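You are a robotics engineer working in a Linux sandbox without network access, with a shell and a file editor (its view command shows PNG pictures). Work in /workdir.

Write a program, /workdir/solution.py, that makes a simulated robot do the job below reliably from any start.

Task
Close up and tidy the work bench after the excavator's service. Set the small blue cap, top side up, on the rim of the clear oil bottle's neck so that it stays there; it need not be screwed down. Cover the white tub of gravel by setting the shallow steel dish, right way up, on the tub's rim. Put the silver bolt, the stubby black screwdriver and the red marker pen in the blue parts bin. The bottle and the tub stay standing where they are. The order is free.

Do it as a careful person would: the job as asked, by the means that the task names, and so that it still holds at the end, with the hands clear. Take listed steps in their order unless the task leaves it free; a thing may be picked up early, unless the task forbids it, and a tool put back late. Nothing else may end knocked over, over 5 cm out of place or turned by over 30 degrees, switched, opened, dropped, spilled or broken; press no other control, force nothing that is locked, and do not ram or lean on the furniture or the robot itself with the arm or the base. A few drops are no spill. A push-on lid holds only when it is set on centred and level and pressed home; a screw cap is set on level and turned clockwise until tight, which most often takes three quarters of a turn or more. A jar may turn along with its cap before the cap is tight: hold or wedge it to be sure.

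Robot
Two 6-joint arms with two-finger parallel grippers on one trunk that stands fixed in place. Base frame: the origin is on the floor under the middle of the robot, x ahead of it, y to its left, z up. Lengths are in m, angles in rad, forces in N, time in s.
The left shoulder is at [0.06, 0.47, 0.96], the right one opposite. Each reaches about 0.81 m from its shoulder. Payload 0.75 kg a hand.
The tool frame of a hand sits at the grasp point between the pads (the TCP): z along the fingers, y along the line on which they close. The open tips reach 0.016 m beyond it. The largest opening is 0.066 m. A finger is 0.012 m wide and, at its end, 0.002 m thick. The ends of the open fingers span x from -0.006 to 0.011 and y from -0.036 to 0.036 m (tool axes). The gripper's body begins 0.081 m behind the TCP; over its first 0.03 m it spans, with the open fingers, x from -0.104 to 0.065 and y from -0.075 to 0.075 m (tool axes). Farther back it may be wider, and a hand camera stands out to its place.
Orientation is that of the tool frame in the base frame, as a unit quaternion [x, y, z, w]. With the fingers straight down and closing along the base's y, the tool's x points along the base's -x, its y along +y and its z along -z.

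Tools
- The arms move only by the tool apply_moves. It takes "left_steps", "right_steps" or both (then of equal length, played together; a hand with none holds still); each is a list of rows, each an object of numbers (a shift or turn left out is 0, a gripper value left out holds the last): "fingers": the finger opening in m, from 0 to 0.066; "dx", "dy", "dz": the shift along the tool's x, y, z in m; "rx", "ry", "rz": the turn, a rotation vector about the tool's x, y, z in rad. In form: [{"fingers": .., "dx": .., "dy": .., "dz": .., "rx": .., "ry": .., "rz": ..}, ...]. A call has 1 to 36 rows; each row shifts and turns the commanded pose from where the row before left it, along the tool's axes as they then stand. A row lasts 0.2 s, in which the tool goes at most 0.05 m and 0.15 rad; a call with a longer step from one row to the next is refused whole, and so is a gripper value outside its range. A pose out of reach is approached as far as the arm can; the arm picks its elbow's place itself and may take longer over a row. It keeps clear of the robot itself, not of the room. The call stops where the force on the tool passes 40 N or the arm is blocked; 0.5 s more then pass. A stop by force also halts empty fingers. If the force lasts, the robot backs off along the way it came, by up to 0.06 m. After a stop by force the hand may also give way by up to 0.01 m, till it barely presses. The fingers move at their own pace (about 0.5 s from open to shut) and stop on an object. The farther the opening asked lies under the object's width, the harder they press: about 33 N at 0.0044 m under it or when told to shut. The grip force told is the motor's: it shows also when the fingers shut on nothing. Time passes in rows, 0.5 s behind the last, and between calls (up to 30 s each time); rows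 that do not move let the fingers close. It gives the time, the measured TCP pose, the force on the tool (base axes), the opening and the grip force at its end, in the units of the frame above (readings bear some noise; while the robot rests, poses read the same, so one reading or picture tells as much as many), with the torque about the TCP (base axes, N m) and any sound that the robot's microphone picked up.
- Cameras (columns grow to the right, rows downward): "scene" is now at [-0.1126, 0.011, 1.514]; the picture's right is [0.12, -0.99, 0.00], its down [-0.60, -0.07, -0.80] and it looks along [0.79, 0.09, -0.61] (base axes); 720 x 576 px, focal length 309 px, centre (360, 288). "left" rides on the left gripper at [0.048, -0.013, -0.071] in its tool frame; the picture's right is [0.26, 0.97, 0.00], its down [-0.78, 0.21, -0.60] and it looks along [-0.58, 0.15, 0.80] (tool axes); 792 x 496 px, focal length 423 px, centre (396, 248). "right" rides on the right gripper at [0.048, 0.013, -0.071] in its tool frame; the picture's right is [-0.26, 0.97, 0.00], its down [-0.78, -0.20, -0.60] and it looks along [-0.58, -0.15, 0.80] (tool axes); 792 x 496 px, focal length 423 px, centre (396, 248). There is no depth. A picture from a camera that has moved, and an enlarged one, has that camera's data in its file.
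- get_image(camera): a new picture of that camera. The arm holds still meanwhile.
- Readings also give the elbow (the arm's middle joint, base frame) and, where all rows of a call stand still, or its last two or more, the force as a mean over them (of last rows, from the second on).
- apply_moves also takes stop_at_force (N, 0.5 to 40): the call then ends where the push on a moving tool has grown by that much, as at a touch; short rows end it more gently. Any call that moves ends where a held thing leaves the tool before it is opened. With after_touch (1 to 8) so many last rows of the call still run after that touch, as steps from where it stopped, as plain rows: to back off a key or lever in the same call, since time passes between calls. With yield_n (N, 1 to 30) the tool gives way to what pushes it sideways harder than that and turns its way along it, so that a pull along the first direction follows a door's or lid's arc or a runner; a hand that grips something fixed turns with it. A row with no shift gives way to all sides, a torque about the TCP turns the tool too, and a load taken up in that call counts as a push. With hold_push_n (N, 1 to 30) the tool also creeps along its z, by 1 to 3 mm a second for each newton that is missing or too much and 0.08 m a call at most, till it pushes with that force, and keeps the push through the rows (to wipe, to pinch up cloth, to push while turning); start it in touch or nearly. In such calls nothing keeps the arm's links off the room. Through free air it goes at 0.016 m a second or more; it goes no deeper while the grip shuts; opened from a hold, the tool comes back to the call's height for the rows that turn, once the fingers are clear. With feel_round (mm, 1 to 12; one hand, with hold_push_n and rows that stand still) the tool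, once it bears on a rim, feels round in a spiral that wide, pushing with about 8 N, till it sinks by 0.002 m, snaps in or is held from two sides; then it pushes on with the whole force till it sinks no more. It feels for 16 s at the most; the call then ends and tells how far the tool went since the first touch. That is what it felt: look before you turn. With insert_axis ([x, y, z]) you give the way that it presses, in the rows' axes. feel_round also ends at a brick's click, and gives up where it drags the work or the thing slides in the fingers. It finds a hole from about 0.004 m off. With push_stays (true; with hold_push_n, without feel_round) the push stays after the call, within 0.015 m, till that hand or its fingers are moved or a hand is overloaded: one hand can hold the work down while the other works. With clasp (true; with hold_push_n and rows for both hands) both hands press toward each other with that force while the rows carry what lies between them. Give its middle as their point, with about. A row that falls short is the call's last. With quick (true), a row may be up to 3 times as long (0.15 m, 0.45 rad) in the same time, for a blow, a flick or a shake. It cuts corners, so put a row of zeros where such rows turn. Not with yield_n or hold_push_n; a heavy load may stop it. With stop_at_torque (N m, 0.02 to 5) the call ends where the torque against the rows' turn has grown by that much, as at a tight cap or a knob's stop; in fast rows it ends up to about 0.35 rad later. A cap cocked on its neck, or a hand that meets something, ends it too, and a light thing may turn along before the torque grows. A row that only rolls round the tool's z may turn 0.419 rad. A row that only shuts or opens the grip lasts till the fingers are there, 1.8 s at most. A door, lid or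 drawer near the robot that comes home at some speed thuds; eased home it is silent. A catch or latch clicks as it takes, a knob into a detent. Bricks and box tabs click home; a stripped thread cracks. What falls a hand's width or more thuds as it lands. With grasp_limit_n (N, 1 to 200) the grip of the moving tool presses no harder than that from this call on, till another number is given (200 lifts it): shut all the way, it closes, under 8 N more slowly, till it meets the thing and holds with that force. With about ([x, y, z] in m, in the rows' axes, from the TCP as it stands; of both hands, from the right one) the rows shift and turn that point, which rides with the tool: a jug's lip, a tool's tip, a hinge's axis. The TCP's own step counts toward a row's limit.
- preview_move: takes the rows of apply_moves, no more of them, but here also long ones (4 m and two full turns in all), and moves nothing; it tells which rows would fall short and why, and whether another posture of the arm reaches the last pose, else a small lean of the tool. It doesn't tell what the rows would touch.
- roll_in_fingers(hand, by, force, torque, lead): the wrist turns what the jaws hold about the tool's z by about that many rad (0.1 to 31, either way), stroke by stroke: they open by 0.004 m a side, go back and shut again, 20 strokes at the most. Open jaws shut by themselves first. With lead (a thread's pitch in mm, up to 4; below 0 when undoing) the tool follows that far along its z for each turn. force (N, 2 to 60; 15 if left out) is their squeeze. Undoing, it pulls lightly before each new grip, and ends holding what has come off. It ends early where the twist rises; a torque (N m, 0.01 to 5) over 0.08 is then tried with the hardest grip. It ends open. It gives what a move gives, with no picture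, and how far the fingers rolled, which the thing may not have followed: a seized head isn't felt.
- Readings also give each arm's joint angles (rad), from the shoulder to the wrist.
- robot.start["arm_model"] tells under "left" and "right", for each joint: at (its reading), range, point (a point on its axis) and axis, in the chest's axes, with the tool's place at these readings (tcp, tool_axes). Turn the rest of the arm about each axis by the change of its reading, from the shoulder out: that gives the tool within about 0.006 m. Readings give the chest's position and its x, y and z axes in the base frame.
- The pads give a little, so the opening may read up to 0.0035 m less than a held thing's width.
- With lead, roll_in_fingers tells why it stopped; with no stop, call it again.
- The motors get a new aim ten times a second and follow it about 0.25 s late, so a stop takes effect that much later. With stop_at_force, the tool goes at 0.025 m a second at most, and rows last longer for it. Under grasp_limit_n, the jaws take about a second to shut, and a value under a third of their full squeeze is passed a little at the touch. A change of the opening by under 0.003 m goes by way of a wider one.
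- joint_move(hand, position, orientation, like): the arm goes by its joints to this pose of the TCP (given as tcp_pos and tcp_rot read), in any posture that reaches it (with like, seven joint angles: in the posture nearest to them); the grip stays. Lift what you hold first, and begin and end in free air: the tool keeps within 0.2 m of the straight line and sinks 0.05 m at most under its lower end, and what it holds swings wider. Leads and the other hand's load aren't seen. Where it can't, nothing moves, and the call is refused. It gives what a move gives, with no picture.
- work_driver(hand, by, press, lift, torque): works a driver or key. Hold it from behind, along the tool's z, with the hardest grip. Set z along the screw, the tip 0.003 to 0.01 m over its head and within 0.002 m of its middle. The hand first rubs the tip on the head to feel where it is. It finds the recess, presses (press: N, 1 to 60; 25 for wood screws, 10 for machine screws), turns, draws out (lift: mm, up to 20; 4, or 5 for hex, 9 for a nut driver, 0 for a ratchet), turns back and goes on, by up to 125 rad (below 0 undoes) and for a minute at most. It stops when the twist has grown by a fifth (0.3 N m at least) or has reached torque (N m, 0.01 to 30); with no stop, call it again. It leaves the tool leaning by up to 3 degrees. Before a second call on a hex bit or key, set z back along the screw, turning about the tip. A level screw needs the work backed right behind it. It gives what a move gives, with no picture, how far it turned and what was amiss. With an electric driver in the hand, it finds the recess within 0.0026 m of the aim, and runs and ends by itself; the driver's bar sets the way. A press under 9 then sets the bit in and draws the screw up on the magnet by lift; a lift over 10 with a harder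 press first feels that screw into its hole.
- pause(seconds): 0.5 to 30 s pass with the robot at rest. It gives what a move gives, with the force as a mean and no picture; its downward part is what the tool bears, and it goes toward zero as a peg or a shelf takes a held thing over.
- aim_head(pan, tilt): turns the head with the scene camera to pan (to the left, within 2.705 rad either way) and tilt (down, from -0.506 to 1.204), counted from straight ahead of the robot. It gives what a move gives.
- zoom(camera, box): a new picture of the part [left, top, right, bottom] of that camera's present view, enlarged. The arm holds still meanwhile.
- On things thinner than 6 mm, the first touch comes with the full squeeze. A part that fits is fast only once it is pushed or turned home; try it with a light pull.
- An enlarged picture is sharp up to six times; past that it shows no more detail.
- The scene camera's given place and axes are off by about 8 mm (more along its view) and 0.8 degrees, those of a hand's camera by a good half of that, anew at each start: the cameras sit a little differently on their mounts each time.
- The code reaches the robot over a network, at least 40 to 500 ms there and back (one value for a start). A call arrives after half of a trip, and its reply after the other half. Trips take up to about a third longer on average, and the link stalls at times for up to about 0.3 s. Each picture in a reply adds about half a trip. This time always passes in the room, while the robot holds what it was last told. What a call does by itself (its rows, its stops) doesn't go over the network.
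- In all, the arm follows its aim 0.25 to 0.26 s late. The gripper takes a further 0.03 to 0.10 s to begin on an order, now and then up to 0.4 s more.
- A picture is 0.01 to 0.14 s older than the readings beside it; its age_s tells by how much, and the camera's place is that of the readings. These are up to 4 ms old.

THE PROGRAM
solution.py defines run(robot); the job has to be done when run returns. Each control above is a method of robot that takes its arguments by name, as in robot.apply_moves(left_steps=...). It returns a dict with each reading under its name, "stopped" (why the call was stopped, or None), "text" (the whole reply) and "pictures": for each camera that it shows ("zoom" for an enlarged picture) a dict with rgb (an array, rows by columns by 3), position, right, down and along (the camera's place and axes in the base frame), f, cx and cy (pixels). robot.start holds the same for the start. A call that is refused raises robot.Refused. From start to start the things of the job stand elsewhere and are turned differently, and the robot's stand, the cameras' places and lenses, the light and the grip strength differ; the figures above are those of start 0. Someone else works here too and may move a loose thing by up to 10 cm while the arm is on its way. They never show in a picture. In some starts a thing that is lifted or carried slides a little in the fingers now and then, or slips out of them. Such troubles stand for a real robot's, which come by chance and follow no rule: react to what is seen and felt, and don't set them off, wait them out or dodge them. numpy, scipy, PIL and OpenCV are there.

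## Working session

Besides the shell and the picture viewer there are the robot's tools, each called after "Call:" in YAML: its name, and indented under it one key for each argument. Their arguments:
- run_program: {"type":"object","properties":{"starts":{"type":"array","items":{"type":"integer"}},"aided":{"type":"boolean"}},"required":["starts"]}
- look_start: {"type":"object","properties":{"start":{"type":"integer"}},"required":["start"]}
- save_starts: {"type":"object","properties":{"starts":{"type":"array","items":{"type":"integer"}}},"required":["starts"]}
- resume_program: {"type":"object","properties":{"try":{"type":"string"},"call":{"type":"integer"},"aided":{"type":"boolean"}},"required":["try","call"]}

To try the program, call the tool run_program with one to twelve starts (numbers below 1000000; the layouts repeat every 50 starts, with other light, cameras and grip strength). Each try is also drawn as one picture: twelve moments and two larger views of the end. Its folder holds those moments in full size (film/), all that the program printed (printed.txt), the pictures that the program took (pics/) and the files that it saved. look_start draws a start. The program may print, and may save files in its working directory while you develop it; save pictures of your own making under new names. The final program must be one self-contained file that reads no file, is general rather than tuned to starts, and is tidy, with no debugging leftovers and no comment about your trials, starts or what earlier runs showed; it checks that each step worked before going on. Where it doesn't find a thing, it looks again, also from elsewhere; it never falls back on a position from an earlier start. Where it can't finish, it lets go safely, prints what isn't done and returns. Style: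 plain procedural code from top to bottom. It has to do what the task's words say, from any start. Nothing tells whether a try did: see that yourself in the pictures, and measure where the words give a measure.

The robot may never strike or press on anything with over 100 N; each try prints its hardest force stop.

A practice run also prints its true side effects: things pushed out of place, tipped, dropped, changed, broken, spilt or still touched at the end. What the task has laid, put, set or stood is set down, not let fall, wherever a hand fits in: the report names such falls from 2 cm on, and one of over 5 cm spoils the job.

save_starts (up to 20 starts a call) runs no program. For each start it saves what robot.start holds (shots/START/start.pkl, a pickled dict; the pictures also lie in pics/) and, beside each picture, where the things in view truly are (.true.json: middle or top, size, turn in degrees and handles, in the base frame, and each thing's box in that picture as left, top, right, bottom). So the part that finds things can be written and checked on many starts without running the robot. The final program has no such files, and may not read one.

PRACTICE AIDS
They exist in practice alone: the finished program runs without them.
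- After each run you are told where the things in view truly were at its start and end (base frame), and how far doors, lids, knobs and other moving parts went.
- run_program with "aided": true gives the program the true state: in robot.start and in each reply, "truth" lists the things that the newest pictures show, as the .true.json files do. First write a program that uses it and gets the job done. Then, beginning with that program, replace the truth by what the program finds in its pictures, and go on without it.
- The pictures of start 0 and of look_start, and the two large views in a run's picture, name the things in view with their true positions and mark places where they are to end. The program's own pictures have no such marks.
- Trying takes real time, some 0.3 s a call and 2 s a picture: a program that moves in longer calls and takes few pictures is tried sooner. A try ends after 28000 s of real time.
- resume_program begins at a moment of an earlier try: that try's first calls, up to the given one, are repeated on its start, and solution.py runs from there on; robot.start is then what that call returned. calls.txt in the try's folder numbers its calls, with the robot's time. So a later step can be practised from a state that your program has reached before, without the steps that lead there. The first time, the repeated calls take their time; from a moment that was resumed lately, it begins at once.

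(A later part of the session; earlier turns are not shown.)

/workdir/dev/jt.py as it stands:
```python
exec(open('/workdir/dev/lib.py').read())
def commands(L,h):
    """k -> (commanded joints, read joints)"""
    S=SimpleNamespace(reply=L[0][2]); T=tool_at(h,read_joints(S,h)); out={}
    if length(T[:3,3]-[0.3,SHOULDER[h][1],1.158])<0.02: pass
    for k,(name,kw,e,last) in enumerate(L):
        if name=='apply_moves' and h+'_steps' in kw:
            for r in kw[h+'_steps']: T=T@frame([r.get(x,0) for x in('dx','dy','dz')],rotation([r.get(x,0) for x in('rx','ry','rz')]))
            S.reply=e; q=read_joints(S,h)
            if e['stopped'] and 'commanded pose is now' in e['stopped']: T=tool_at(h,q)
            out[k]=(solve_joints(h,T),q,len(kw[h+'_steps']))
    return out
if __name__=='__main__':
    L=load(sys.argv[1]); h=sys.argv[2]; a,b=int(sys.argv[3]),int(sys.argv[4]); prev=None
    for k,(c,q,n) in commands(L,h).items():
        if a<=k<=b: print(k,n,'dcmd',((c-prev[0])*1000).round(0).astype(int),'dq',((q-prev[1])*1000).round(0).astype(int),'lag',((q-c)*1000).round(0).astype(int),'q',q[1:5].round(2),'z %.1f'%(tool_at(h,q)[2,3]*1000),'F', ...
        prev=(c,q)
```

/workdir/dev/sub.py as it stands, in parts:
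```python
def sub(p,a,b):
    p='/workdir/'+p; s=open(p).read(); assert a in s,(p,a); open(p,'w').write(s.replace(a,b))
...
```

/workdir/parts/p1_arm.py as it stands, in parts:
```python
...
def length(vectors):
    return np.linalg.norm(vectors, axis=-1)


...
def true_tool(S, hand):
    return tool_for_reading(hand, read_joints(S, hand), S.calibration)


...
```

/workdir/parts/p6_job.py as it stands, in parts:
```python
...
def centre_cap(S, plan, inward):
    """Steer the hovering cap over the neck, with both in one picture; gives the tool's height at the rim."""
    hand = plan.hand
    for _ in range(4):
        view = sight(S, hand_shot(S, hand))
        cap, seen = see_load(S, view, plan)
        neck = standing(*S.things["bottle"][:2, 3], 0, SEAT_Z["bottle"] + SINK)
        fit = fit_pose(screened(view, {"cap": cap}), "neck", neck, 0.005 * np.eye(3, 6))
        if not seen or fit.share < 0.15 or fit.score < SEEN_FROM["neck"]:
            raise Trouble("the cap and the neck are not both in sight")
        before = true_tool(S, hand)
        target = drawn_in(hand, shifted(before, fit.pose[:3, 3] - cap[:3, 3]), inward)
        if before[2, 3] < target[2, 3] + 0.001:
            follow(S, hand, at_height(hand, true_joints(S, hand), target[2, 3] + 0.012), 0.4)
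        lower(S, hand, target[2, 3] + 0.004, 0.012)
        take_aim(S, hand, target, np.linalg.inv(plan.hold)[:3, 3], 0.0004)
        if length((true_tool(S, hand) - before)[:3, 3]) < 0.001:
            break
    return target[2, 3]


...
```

```bash
cd /workdir && python3 dev/jt.py 023_start83/ right 319 373; cat dev/trace.py | head -70
```

```text
319 2 dcmd [0 4 0 0 0 0] dq [ 1  5  1 -5  0  0] lag [ 3 -5  7 -7 -2  2] q [0.35 0.94 0.02 1.57] z 1113.1 F [-12.0, -6.4, -6.1]
320 2 dcmd [ 0  0  0 -9 22  0] dq [-1  7 -9 -3 28  0] lag [ 2  3 -2 -1  5  2] q [0.35 0.93 0.01 1.59] z 1111.1 F [-17.1, -9.9, -12.3]
322 2 dcmd [0 4 0 0 0 0] dq [ 0  0 -1  0  0  0] lag [ 2 -1 -2 -1  5  2] q [0.35 0.93 0.01 1.59] z 1111.2 F [-5.7, -3.2, -0.5]
323 2 dcmd [0 4 0 0 0 0] dq [ 0  5  0 -3  0 -1] lag [ 1  0 -2 -3  5  1] q [0.36 0.93 0.01 1.59] z 1108.7 F [-11.1, -7.1, -6.0]
324 2 dcmd [0 0 0 0 2 0] dq [0 0 1 0 0 0] lag [ 1 -1 -2 -3  3  1] q [0.36 0.93 0.01 1.59] z 1108.6 F [-2.4, -1.7, 1.6]
326 2 dcmd [0 0 0 0 9 0] dq [ 2  4 -5 -5  6  1] lag [ 3  3 -6 -8  1  2] q [0.36 0.93 0.   1.6 ] z 1107.9 F [5.6, 2.7, 5.7]
327 2 dcmd [0 7 0 0 0 0] dq [ 1 -2  6  2 -2  1] lag [ 3 -6  0 -6 -2  3] q [0.36 0.94 0.01 1.6 ] z 1107.1 F [-6.6, -4.7, -2.0]
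328 2 dcmd [0 6 0 0 0 0] dq [ 1  2 -4 -2  4  0] lag [  4 -10  -4  -7   2   4] q [0.36 0.93 0.01 1.6 ] z 1107.0 F [-12.9, -6.7, -2.7]
329 2 dcmd [0 6 0 0 0 0] dq [ 0  1 -1  2  0  0] lag [  3 -15  -5  -5   2   3] q [0.36 0.93 0.01 1.6 ] z 1106.9 F [-14.8, -8.7, -2.2]
330 2 dcmd [0 6 0 0 0 0] dq [-1  1 -1  2 -2 -1] lag [  2 -20  -6  -4  -1   2] q [0.36 0.93 0.01 1.6 ] z 1106.9 F [-7.1, -3.9, 4.8]
331 2 dcmd [0 6 0 0 0 0] dq [ 1  1 -1 -2  1  1] lag [  3 -25  -7  -6   0   3] q [0.37 0.93 0.01 1.6 ] z 1106.9 F [-4.3, -2.3, 10.2]
332 2 dcmd [0 6 0 0 0 0] dq [-1  2 -2  2  0  0] lag [  2 -29 -10  -4   0   3] q [0.37 0.93 0.01 1.6 ] z 1106.7 F [-6.0, -2.8, 10.4]
334 2 dcmd [ 0  0  0 -5  2  0] dq [-1 15  5  4  0 -2] lag [  1 -14  -5   5  -2   0] q [0.38 0.93 0.01 1.6 ] z 1097.5 F [-8.5, -4.8, 2.3]
335 2 dcmd [  0   0   0  -4 -11   0] dq [ 2  2 -3 -5  0  1] lag [  3 -12  -8   4  10   2] q [0.38 0.93 0.01 1.6 ] z 1097.5 F [-0.7, -0.2, 9.5]
336 2 dcmd [ 0  0  0 -5  0  0] dq [ 0 -1  1 -1 -3  2] lag [  3 -13  -6   8   7   3] q [0.38 0.93 0.01 1.6 ] z 1097.5 F [0.2, -0.1, 10.5]
337 2 dcmd [ 0  0  0 -3  1  0] dq [ 0  1 -2 -2  1  0] lag [  3 -12  -8   8   7   3] q [0.38 0.93 0.01 1.6 ] z 1097.5 F [4.2, 3.5, 14.7]
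338 2 dcmd [ 0  0  0 -2  2  0] dq [ 3  1 -2 -6  3 -2] lag [  6 -11 -10   4   8   2] q [ 0.39  0.93 -0.    1.6 ] z 1097.5 F [-16.0, -8.3, -4.1]
340 4 dcmd [  0 -86   1   0   0   0] dq [ -3 -41   6  -5  -1  -1] lag [ 3 34 -5 -1  8  1] q [ 0.34  0.93 -0.01  1.6 ] z 1116.1 F [17.3, 9.9, 7.9]
341 5 dcmd [ 0 26  0  0  0  0] dq [-1  0  3  0 -4 -1] lag [ 2  8 -2 -1  3  0] q [ 0.34  0.93 -0.01  1.6 ] z 1115.6 F [1.9, 2.1, 2.7]
342 2 dcmd [0 4 0 0 0 0] dq [ 0  1  4 -1 -3  0] lag [ 2  5  2 -3  0  0] q [ 0.35  0.94 -0.01  1.59] z 1113.8 F [8.2, 4.7, 7.6]
343 2 dcmd [0 4 0 0 0 0] dq [ 1  3 -5  1  6  1] lag [ 3  4 -2 -2  6  1] q [ 0.35  0.93 -0.01  1.6 ] z 1113.8 F [-18.0, -10.2, -12.5]
344 2 dcmd [0 4 0 0 0 0] dq [-2  1 -1  2  0  0] lag [ 1  0 -3  0  6  1] q [ 0.35  0.93 -0.    1.6 ] z 1113.8 F [0.5, 1.3, 3.9]
345 2 dcmd [0 4 0 0 0 0] dq [ 0  7 -2 -2  4  0] lag [ 1  3 -5 -2 10  1] q [ 0.36  0.93 -0.01  1.6 ] z 1110.9 F [-15.7, -9.8, -10.5]
346 2 dcmd [ 0  0  0 17 -6  0] dq [ 1  5 -6 17  1 -1] lag [  2   8 -12  -2  17   0] q [0.36 0.92 0.01 1.61] z 1110.7 F [-13.9, -7.6, -8.4]
348 2 dcmd [0 4 0 0 0 0] dq [ 0 -1  3  0 -8  0] lag [ 2  2 -9 -1  9  0] q [0.36 0.93 0.01 1.6 ] z 1110.8 F [-0.3, -1.1, 3.6]
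349 2 dcmd [0 4 0 0 0 0] dq [ 2  1  8 -4 -6 -1] lag [ 4 -1 -1 -5  3  0] q [0.36 0.93 0.01 1.59] z 1107.8 F [-13.4, -8.4, -8.1]
350 2 dcmd [  0   0   0 -52   3   1] dq [ -1   6  -9 -43  14  -1] lag [ 3  5 -9  4 15 -3] q [ 0.37  0.93 -0.04  1.61] z 1107.2 F [-18.2, -10.0, -11.9]
351 2 dcmd [0 0 0 2 1 0] dq [ 1  1 -1 -2  1  2] lag [  3   6 -11   0  15   0] q [ 0.37  0.92 -0.04  1.61] z 1107.2 F [-7.3, -3.4, -0.8]
352 2 dcmd [0 0 0 4 1 0] dq [ 0 -1  3 -1 -6 -2] lag [ 4  6 -8 -5  8 -2] q [ 0.37  0.93 -0.04  1.6 ] z 1106.8 F [7.1, 4.3, 10.3]
353 2 dcmd [0 0 0 3 5 0] dq [-1  2  5  5  3  1] lag [ 3  7 -3 -2  5 -1] q [ 0.37  0.93 -0.03  1.6 ] z 1104.1 F [-2.1, -0.4, -0.9]
354 2 dcmd [  0   0   0   0 -13   0] dq [  0  -2   4  -1 -12   0] lag [ 3  5  1 -3  7 -1] q [ 0.37  0.94 -0.03  1.59] z 1104.4 F [-8.4, -4.6, -3.8]
356 3 dcmd [  0 -53   2   0  -1   0] dq [ -1 -23   0   1  -2   2] lag [ 3 35 -1 -2  5  1] q [ 0.34  0.94 -0.03  1.59] z 1116.1 F [0.4, 0.2, -7.3]
357 5 dcmd [ 0 26 -1  0  0  0] dq [-1  1 -4 -1  0 -1] lag [ 2 10 -5 -3  5  0] q [ 0.34  0.93 -0.03  1.59] z 1117.2 F [-1.0, -1.2, -0.8]
358 3 dcmd [0 9 0 0 0 0] dq [ 1 -2  7  0 -5  1] lag [ 3 -1  3 -3 -1  1] q [ 0.34  0.94 -0.03  1.58] z 1116.2 F [-5.7, -3.6, -2.2]
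359 2 dcmd [0 8 0 0 0 0] dq [ 0  3 -2 -1  2 -2] lag [ 3 -7  1 -4  1 -1] q [ 0.34  0.94 -0.04  1.59] z 1115.5 F [-0.6, -0.9, 4.2]
360 2 dcmd [0 7 0 0 0 0] dq [ 0 10 -2 -1  3  1] lag [ 3 -4 -1 -6  4  0] q [ 0.35  0.93 -0.04  1.59] z 1111.0 F [-1.5, -2.1, 2.2]
361 2 dcmd [0 4 0 0 0 0] dq [ 0  2  1  0 -3  0] lag [ 4 -6  0 -6  1  0] q [ 0.36  0.94 -0.04  1.59] z 1109.9 F [0.1, 0.5, 5.5]
362 2 dcmd [0 4 0 0 0 0] dq [ 0 10 -1  0  6  0] lag [ 3  1 -1 -6  7  0] q [ 0.37  0.93 -0.04  1.59] z 1104.8 F [-13.1, -8.4, -9.1]
363 2 dcmd [0 0 0 2 9 0] dq [-1 -2  3  7  8 -2] lag [ 3 -1  1 -1  5 -1] q [ 0.37  0.94 -0.03  1.6 ] z 1104.4 F [-13.6, -7.2, -7.8]
364 2 dcmd [  0   0   0  -6 -12   0] dq [-1  2 -3 -2 -7 -1] lag [ 2  1 -2  3 11 -2] q [ 0.37  0.93 -0.03  1.59] z 1104.7 F [-8.6, -5.3, -2.8]
365 2 dcmd [ 0  0  0  0 13  0] dq [ 1  0  1 -4  2  2] lag [ 3  1 -1 -1 -1  0] q [ 0.37  0.93 -0.04  1.59] z 1104.3 F [-3.4, -1.0, -0.3]
366 2 dcmd [0 0 0 2 4 0] dq [ 0  0  3  1 -1  0] lag [ 3  1  3 -2 -5  0] q [ 0.37  0.94 -0.04  1.59] z 1103.4 F [6.0, 3.5, 6.8]
367 2 dcmd [0 0 0 2 2 0] dq [ 0  0  2  1  2 -2] lag [ 3  1  4 -3 -5 -2] q [ 0.37  0.94 -0.03  1.59] z 1102.7 F [-6.6, -3.0, -4.5]
368 2 dcmd [0 4 0 0 0 0] dq [ 1  0  0 -2  3  1] lag [ 4 -3  4 -4 -2 -1] q [ 0.37  0.94 -0.04  1.6 ] z 1102.5 F [-9.8, -5.2, -5.0]
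369 2 dcmd [0 4 0 0 0 0] dq [ 0  0  1  0 -1  0] lag [ 4 -7  5 -4 -3  0] q [ 0.37  0.94 -0.04  1.6 ] z 1102.3 F [-3.9, -2.8, 0.3]
370 2 dcmd [0 4 0 0 0 0] dq [ 0 14 -9  0 12  0] lag [ 3  2 -4 -4  9  0] q [ 0.38  0.93 -0.04  1.61] z 1098.0 F [-11.4, -6.3, -4.7]
371 3 dcmd [0 0 0 0 0 0] dq [-1 -1  2  1 -4  2] lag [ 3  1 -2 -3  6  1] q [ 0.38  0.93 -0.03  1.61] z 1098.0 F [9.7, 5.7, 7.0]
372 5 dcmd [  -1 -108   -4    1    2    0] dq [ -1 -77   1   2   0  -1] lag [ 2 32  3 -1  4  1] q [ 0.3   0.93 -0.03  1.61] z 1135.9 F [7.2, 3.9, -2.3]
373 3 dcmd [-34 -15 -59  79 124  98] dq [-28 -19 -55  67 124  97] lag [  8  28   7 -13   3   0] q [0.28 0.88 0.04 1.73] z 1156.7 F [0.6, 1.7, -7.0]
TN={'lid':'cap','bottle of hydraulic oil':'bottle','steel parts dish':'dish','tub of model gravel':'tub','marker pen':'marker','parts bin':'bin','stubby screwdriver':'screwdriver','bolt':'bolt'}
import sys as _sys
_G=SimpleNamespace(robot=None,S=None)
def _t(name):
    t=_G.robot.truth.get([k for k,v in TN.items() if v==name][0]) if name in TN.values() else None
    return t
def _tr(name):
    t=_t(name)
    return '' if not t else 'T[%s %.3f %.3f %.3f yaw %d tilt %d @%d]'%(name,*t['centre'],t['yaw'],t['tilt'],t.get('call',0))
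def _err(name,pose):
    t=_t(name)
    if not t: return 'at %s'%pose[:3,3].round(3)
    c=carry(pose,np.array([[0,0,AXIS_HEIGHT.get(name) or size_of(name)[2]/2]]))[0]
    a=(np.degrees(np.arctan2(pose[1,0],pose[0,0]))-t['yaw']+(90 if name=='bin' else 0)+180)%360-180 if name in RODS+('bin',) else 0
    return 'err %s yaw %.0f tilt %.0f/%d'%(((c-t['centre'])*1000).round(1),a,np.degrees(np.arccos(np.clip(pose[2,2],-1,1))),t['tilt'])
_out=open('trace.txt','w'); _print=print
def print(*a,**k):
    _print(*a,file=_out,flush=True)
    if not str(a[0]).startswith((' ','PLAN')): _print(*a)
def _p(*a): print('  %4d'%_G.robot.n,*a)
def _wrap(fn,after=None,before=None):
    f=globals()[fn]
    def g(*a,**k):
        if before: before(*a,**k)
        r=f(*a,**k)
        if after: after(r,*a,**k)
        return r
    globals()[fn]=g
def _caller():
    f=_sys._getframe(2); names=[]
    while f and len(names)<3:
        if f.f_code.co_name not in('g','<lambda>','look','_caller','<listcomp>'): names.append(f.f_code.co_name)
        f=f.f_back
    return '<'.join(names[:2])
def _tag(r,S,hand):
    _G.robot.log[-1][1]['tag']=_caller(); _G.robot.log[-1][1]['state']=pickle.dumps(dict(things=S.things,calibration=S.calibration,load=S.load))
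def _tag2(r,S,name):
    _G.robot.log[-1][1]['tag']='glance '+name; _G.robot.log[-1][1]['seen']=cv2.imencode('.png',r.seen.astype('u1'))[1]
_wrap('glance',_tag2)
def _held(r,S,plan):
    _p('held',plan.name,_err(plan.name,true_tool(S,plan.hand)@np.linalg.inv(plan.hold)),'gap',finger_gap(S,plan.hand))
_wrap('check_load',lambda r,S,plan:plan.name in RODS and _held(r,S,plan))
def _keep(S,*a,**k):
    _G.S=S; _G.robot.states[_G.robot.n]=pickle.dumps({k:v for k,v in vars(S).items() if k not in('robot','map','scene','ties','fingertips','reply')})
_wrap('hand_shot',_tag)
_wrap('expect',lambda r,S,view,name,*a:(view.hand or view.seen.shape[1]<1000 or not r.there or r.score<SEEN_FROM[name]) and _p('expect',name,view.hand,'sc %.2f sh %.2f'%(r.score,r.share),'there' if r.there else 'GONE' if r.gone else 'hidden',_err(name,r.pose)))
_f0=find
def find(S,views,name,places,good,*a):
    fits=[]
    def g2(fit): fits.append(fit); return good(fit)
    r=_f0(S,views,name,places,g2,*a); fits.sort(key=lambda f:-f.merit)
    _p('find',name,len(views),views[0].hand if views else '',_err(name,S.things[name]) if r else 'NOT FOUND '+_tr(name),' | '.join('%.2f/%.2f/%.1f%s'%(f.score,f.share,f.on_bench,'*'*int(good(f))) for f in fits[:3]))
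    return r
_wrap('find_on_rim',lambda r,S,view,name:_p('on rim',name,_err(name,S.things[name]) if name in S.things else 'NOT FOUND',is_done(S,name),_tr(name),_tr(GOALS[name])))
_fp=fit_pose
def fit_pose(view,name,pose,freedom):
    r=_fp(view,name,pose,freedom); _G.fit=r
    if name=='neck': _p('neck sc %.2f sh %.2f'%(r.score,r.share),((r.pose-pose)[:3,3]*1000).round(1))
    return r
_wrap('see_load',lambda r,S,view,plan:_p('load',plan.name,r[1],'sc %.2f sh %.2f'%(_G.fit.score,_G.fit.share),_err(plan.name,r[0]),'gap',finger_gap(S,plan.hand),(np.linalg.inv(plan.hold)[:3,3]*1000).round(1)))
_wrap('lower',lambda r,S,hand,h,*a:_p('lower left %.1f'%(r*1000),_tr(_G.name),_tr(GOALS[_G.name]) if S.load.size else ''))
def _aim(r,S,hand,target,point,*a):
    e=(carry(tool_at(hand,at_height(hand,true_joints(S,hand),target[2,3])),point[None])-carry(target,point[None]))[0,:2]
    _p('aim',(e*1000).round(1),'above %.1f'%(1000*(true_tool(S,hand)-target)[2,3]))
_wrap('take_aim',_aim)
def _plan(r,S,name):
    _G.name=name; print('PLAN',_G.robot.n,name,r.hand,r.goal,'%.1f'%r.cost,r.numbers.round(2),_tr(name))
_wrap('choose_transfer',_plan)
_wrap('plan_placing',lambda r,S,plan:plan.goal in('bin','bench') and _p('placing',plan.numbers[5:11].round(3),'fall %.0f'%(1000*fall_height(plan.name,plan.goal,plan.target))))
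_wrap('let_go',lambda r,S,plan:_p('let go',_tr(plan.name),_tr(GOALS.get(plan.name))))
```

```bash
cd /workdir && for d in runs/02[0-3]_*; do awk -v d=$d '/PLAN.*cap/{f=1; n=0; s=""} f&&/neck sc/{n++} f&&/aim/{ if ($NF+0 < -3) s=s" sunk@"$1 } f&&/lower left [2-9]\./{s=s" stuck@"$1"("$4")"} f&&/on rim cap/{print d, n, s; f=0}' $d/trace.txt; done | awk '$2>2 || NF>2'; sed -n 1,200p runs/023_start88/trace.txt | awk '/PLAN.*bolt/{f=1} /PLAN.*dish/{f=0} f' | cut -c1-200
```

```text
runs/020_start0 3 
runs/020_start1 8  stuck@404(6.5)
runs/020_start1 3 
runs/020_start3 3 
runs/020_start3 10  stuck@441(7.7) stuck@472(6.8)
runs/021_start52 4 
runs/021_start55 3 
runs/021_start56 4 
runs/021_start58 5  stuck@322(6.0)
runs/021_start59 6  stuck@267(6.2)
runs/021_start64 4 
runs/021_start66 3  stuck@309(8.4)
runs/022_start67 10  stuck@285(7.4) stuck@315(7.1)
runs/022_start68 11  stuck@278(5.7) stuck@307(5.9)
runs/022_start74 3 
runs/022_start75 3 
runs/022_start77 3 
runs/022_start78 3 
runs/023_start81 3 
runs/023_start83 6  stuck@332(5.9) sunk@338
runs/023_start85 3 
runs/023_start87 4 
runs/023_start88 2  stuck@291(6.0)
runs/023_start89 4 
PLAN 143 bolt left bin 8.6 [-0.24  0.86  0.29 -0.71 -0.01  0.01  0.02 -1.54  0.46  0.19  0.01  0.  ] T[bolt 0.520 0.082 0.909 yaw 21 tilt 0 @143]
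   146 expect bolt left sc 0.72 sh 1.00 there err [-1.6 -1.9 -2.5] yaw 1 tilt 0/0
   148 aim [-0.9  1.6] above 51.6
   151 lower left -1.0 T[bolt 0.520 0.082 0.909 yaw 21 tilt 0 @151] 
   155 aim [ 0.9 -0.2] above 8.0
   156 expect bolt left sc 0.65 sh 1.00 there err [-1.4 -1.8 -2.5] yaw 1 tilt 0/0
   160 lower left 0.3 T[bolt 0.520 0.082 0.909 yaw 21 tilt 0 @160] 
   162 held bolt err [-1.1 -1.9 -2.6] yaw 1 tilt 4/4 gap 0.0081
   162 placing [ 0.01   0.019 -1.526  0.461  0.19   0.013] fall 17
   165 held bolt err [ 1.  -6.  -0.9] yaw 1 tilt 37/37 gap 0.0081
   166 expect bin None sc 0.80 sh 0.93 there err [-1.4 -3.   0.5] yaw 1 tilt 0/0
   166 aim [-0.2 -0. ] above 136.3
   168 expect bin None sc 0.80 sh 0.84 there err [-1.6 -2.9  0.5] yaw 1 tilt 0/0
   168 aim [-0.1  0.1] above 48.1
   177 lower left 0.5 T[bolt 0.674 0.356 0.938 yaw -67 tilt 29 @177] T[bin 0.674 0.333 0.962 yaw 111 tilt 0 @177]
   178 aim [0.5 1.1] above 8.3
   180 lower left 8.9 T[bolt 0.674 0.355 0.937 yaw -67 tilt 29 @180] T[bin 0.674 0.333 0.962 yaw 111 tilt 0 @180]
   182 let go T[bolt 0.680 0.365 0.912 yaw -50 tilt 60 @182] T[bin 0.674 0.333 0.962 yaw 111 tilt 0 @182]
   186 expect bin left sc 0.86 sh 0.34 there err [-8.  -7.   0.5] yaw -0 tilt 0/0
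   186 find marker 1 left err [-1.7 -2.8  1. ] yaw -1 tilt 0/36 0.81/0.99/0.3* | 0.81/0.99/0.3* | 0.67/0.99/0.4*
   186 find screwdriver 1 left err [-4.7 -7.   2.3] yaw 7 tilt 1/100 0.81/0.88/0.1* | 0.79/0.89/0.1* | 0.79/0.88/0.1*
   186 find bolt 1 left NOT FOUND T[bolt 0.680 0.365 0.912 yaw -50 tilt 60 @186] 0.46/1.00/0.0 | 0.45/1.00/0.0 | 0.43/1.00/0.0
   195 find bolt 1 None NOT FOUND T[bolt 0.680 0.365 0.912 yaw -50 tilt 60 @195] 0.51/1.00/0.1 | 0.48/1.00/0.6 | 0.47/1.00/0.6
   195 find bolt 0  NOT FOUND T[bolt 0.680 0.365 0.912 yaw -50 tilt 60 @195] 
   195 survey ['marker', 'screwdriver'] missing ['bolt'] cpu 68 MB 554 t 329.6
   198 expect bin left sc 0.68 sh 0.63 there err [-4.2 -3.5  0.5] yaw 1 tilt 0/0
   198 find marker 1 left err [-1.5 -2.5  1. ] yaw -0 tilt 0/36 0.84/1.00/0.1* | 0.83/1.00/0.1* | 0.68/1.00/0.1*
   198 find screwdriver 1 left err [-5.3 -6.9  1.7] yaw 8 tilt 3/100 0.83/0.88/0.1* | 0.81/0.89/0.1* | 0.52/0.77/0.1
   198 find bolt 1 left err [64.  64.3 -1.5] yaw 69 tilt 0/60 0.69/1.00/0.4* | 0.61/1.00/0.4 | 0.57/1.00/0.0
   207 survey ['marker', 'screwdriver', 'bolt'] missing [] cpu 73 MB 554 t 346.8
```

```bash
cd /workdir && cat dev/pics.py | head -20; python3 dev/pics.py 023_start87/ 140,190 0.8
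```

```text
exec(open('/workdir/dev/lib.py').read())
L=load(sys.argv[1]); ks=[int(k) for k in sys.argv[2].split(',')]; sc=float(sys.argv[3]) if len(sys.argv)>3 else 0.6
mont([bgr(rgb(list(L[k][2]['pictures'].values())[0])) for k in ks],'/workdir/view/m.png',int(sys.argv[4]) if len(sys.argv)>4 else 3,sc,[f"{k} {L[k][1].get('tag')}" for k in ks])
```

View /workdir/view/m.png

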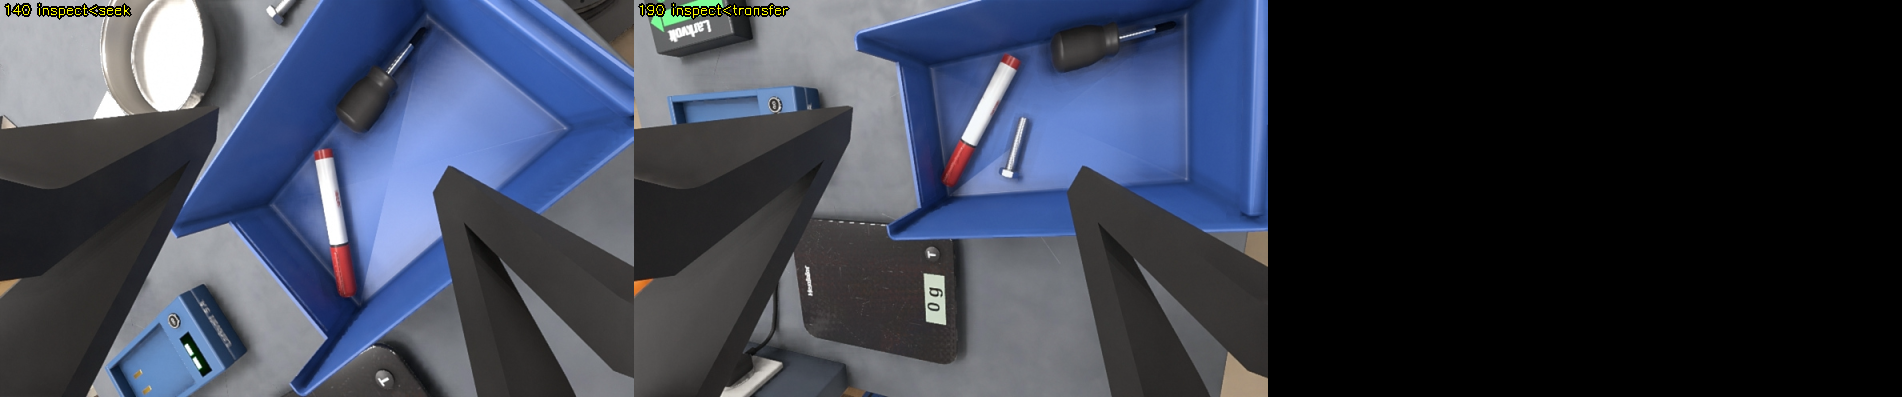

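```bash
cd /workdir && cp -r parts /tmp/parts_v7 && python3 - <<'E'
exec(open('/workdir/dev/sub.py').read())
sub('parts/p6_job.py','''        if length((true_tool(S, hand) - before)[:3, 3]) < 0.001:
            break
''','''        after = true_tool(S, hand)
        if length((after - before)[:3, 3]) < 0.001 or after[2, 3] < target[2, 3] - 0.005:
            break
''')
sub('parts/p6_job.py','''    """Steer the hovering cap over the neck, with both in one picture; gives the tool's height at the rim."""''',
'''    """Steer the hovering cap, seen in one picture with the neck, over or onto it; gives the tool's height at the rim."""''')
E
awk 'length>120' parts/*.py; dev/build.sh dev/dbg.py dev/trace.py
```

```text
    """Steer the hovering cap, seen in one picture with the neck, over or onto it; gives the tool's height at the rim."""
1880 solution.py
```

```bash
cd /workdir && python3 - <<'E'
exec(open('/workdir/dev/sub.py').read())
sub('parts/p6_job.py','''Steer the hovering cap, seen in one picture with the neck, over or onto it; gives the tool's height at the rim.''',
'''Steer the cap over or onto the neck, with both in one picture; gives the tool's height at the rim.''')
E
awk 'length>120' parts/*.py; dev/build.sh dev/dbg.py dev/trace.py
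```

```text
1880 solution.py
```

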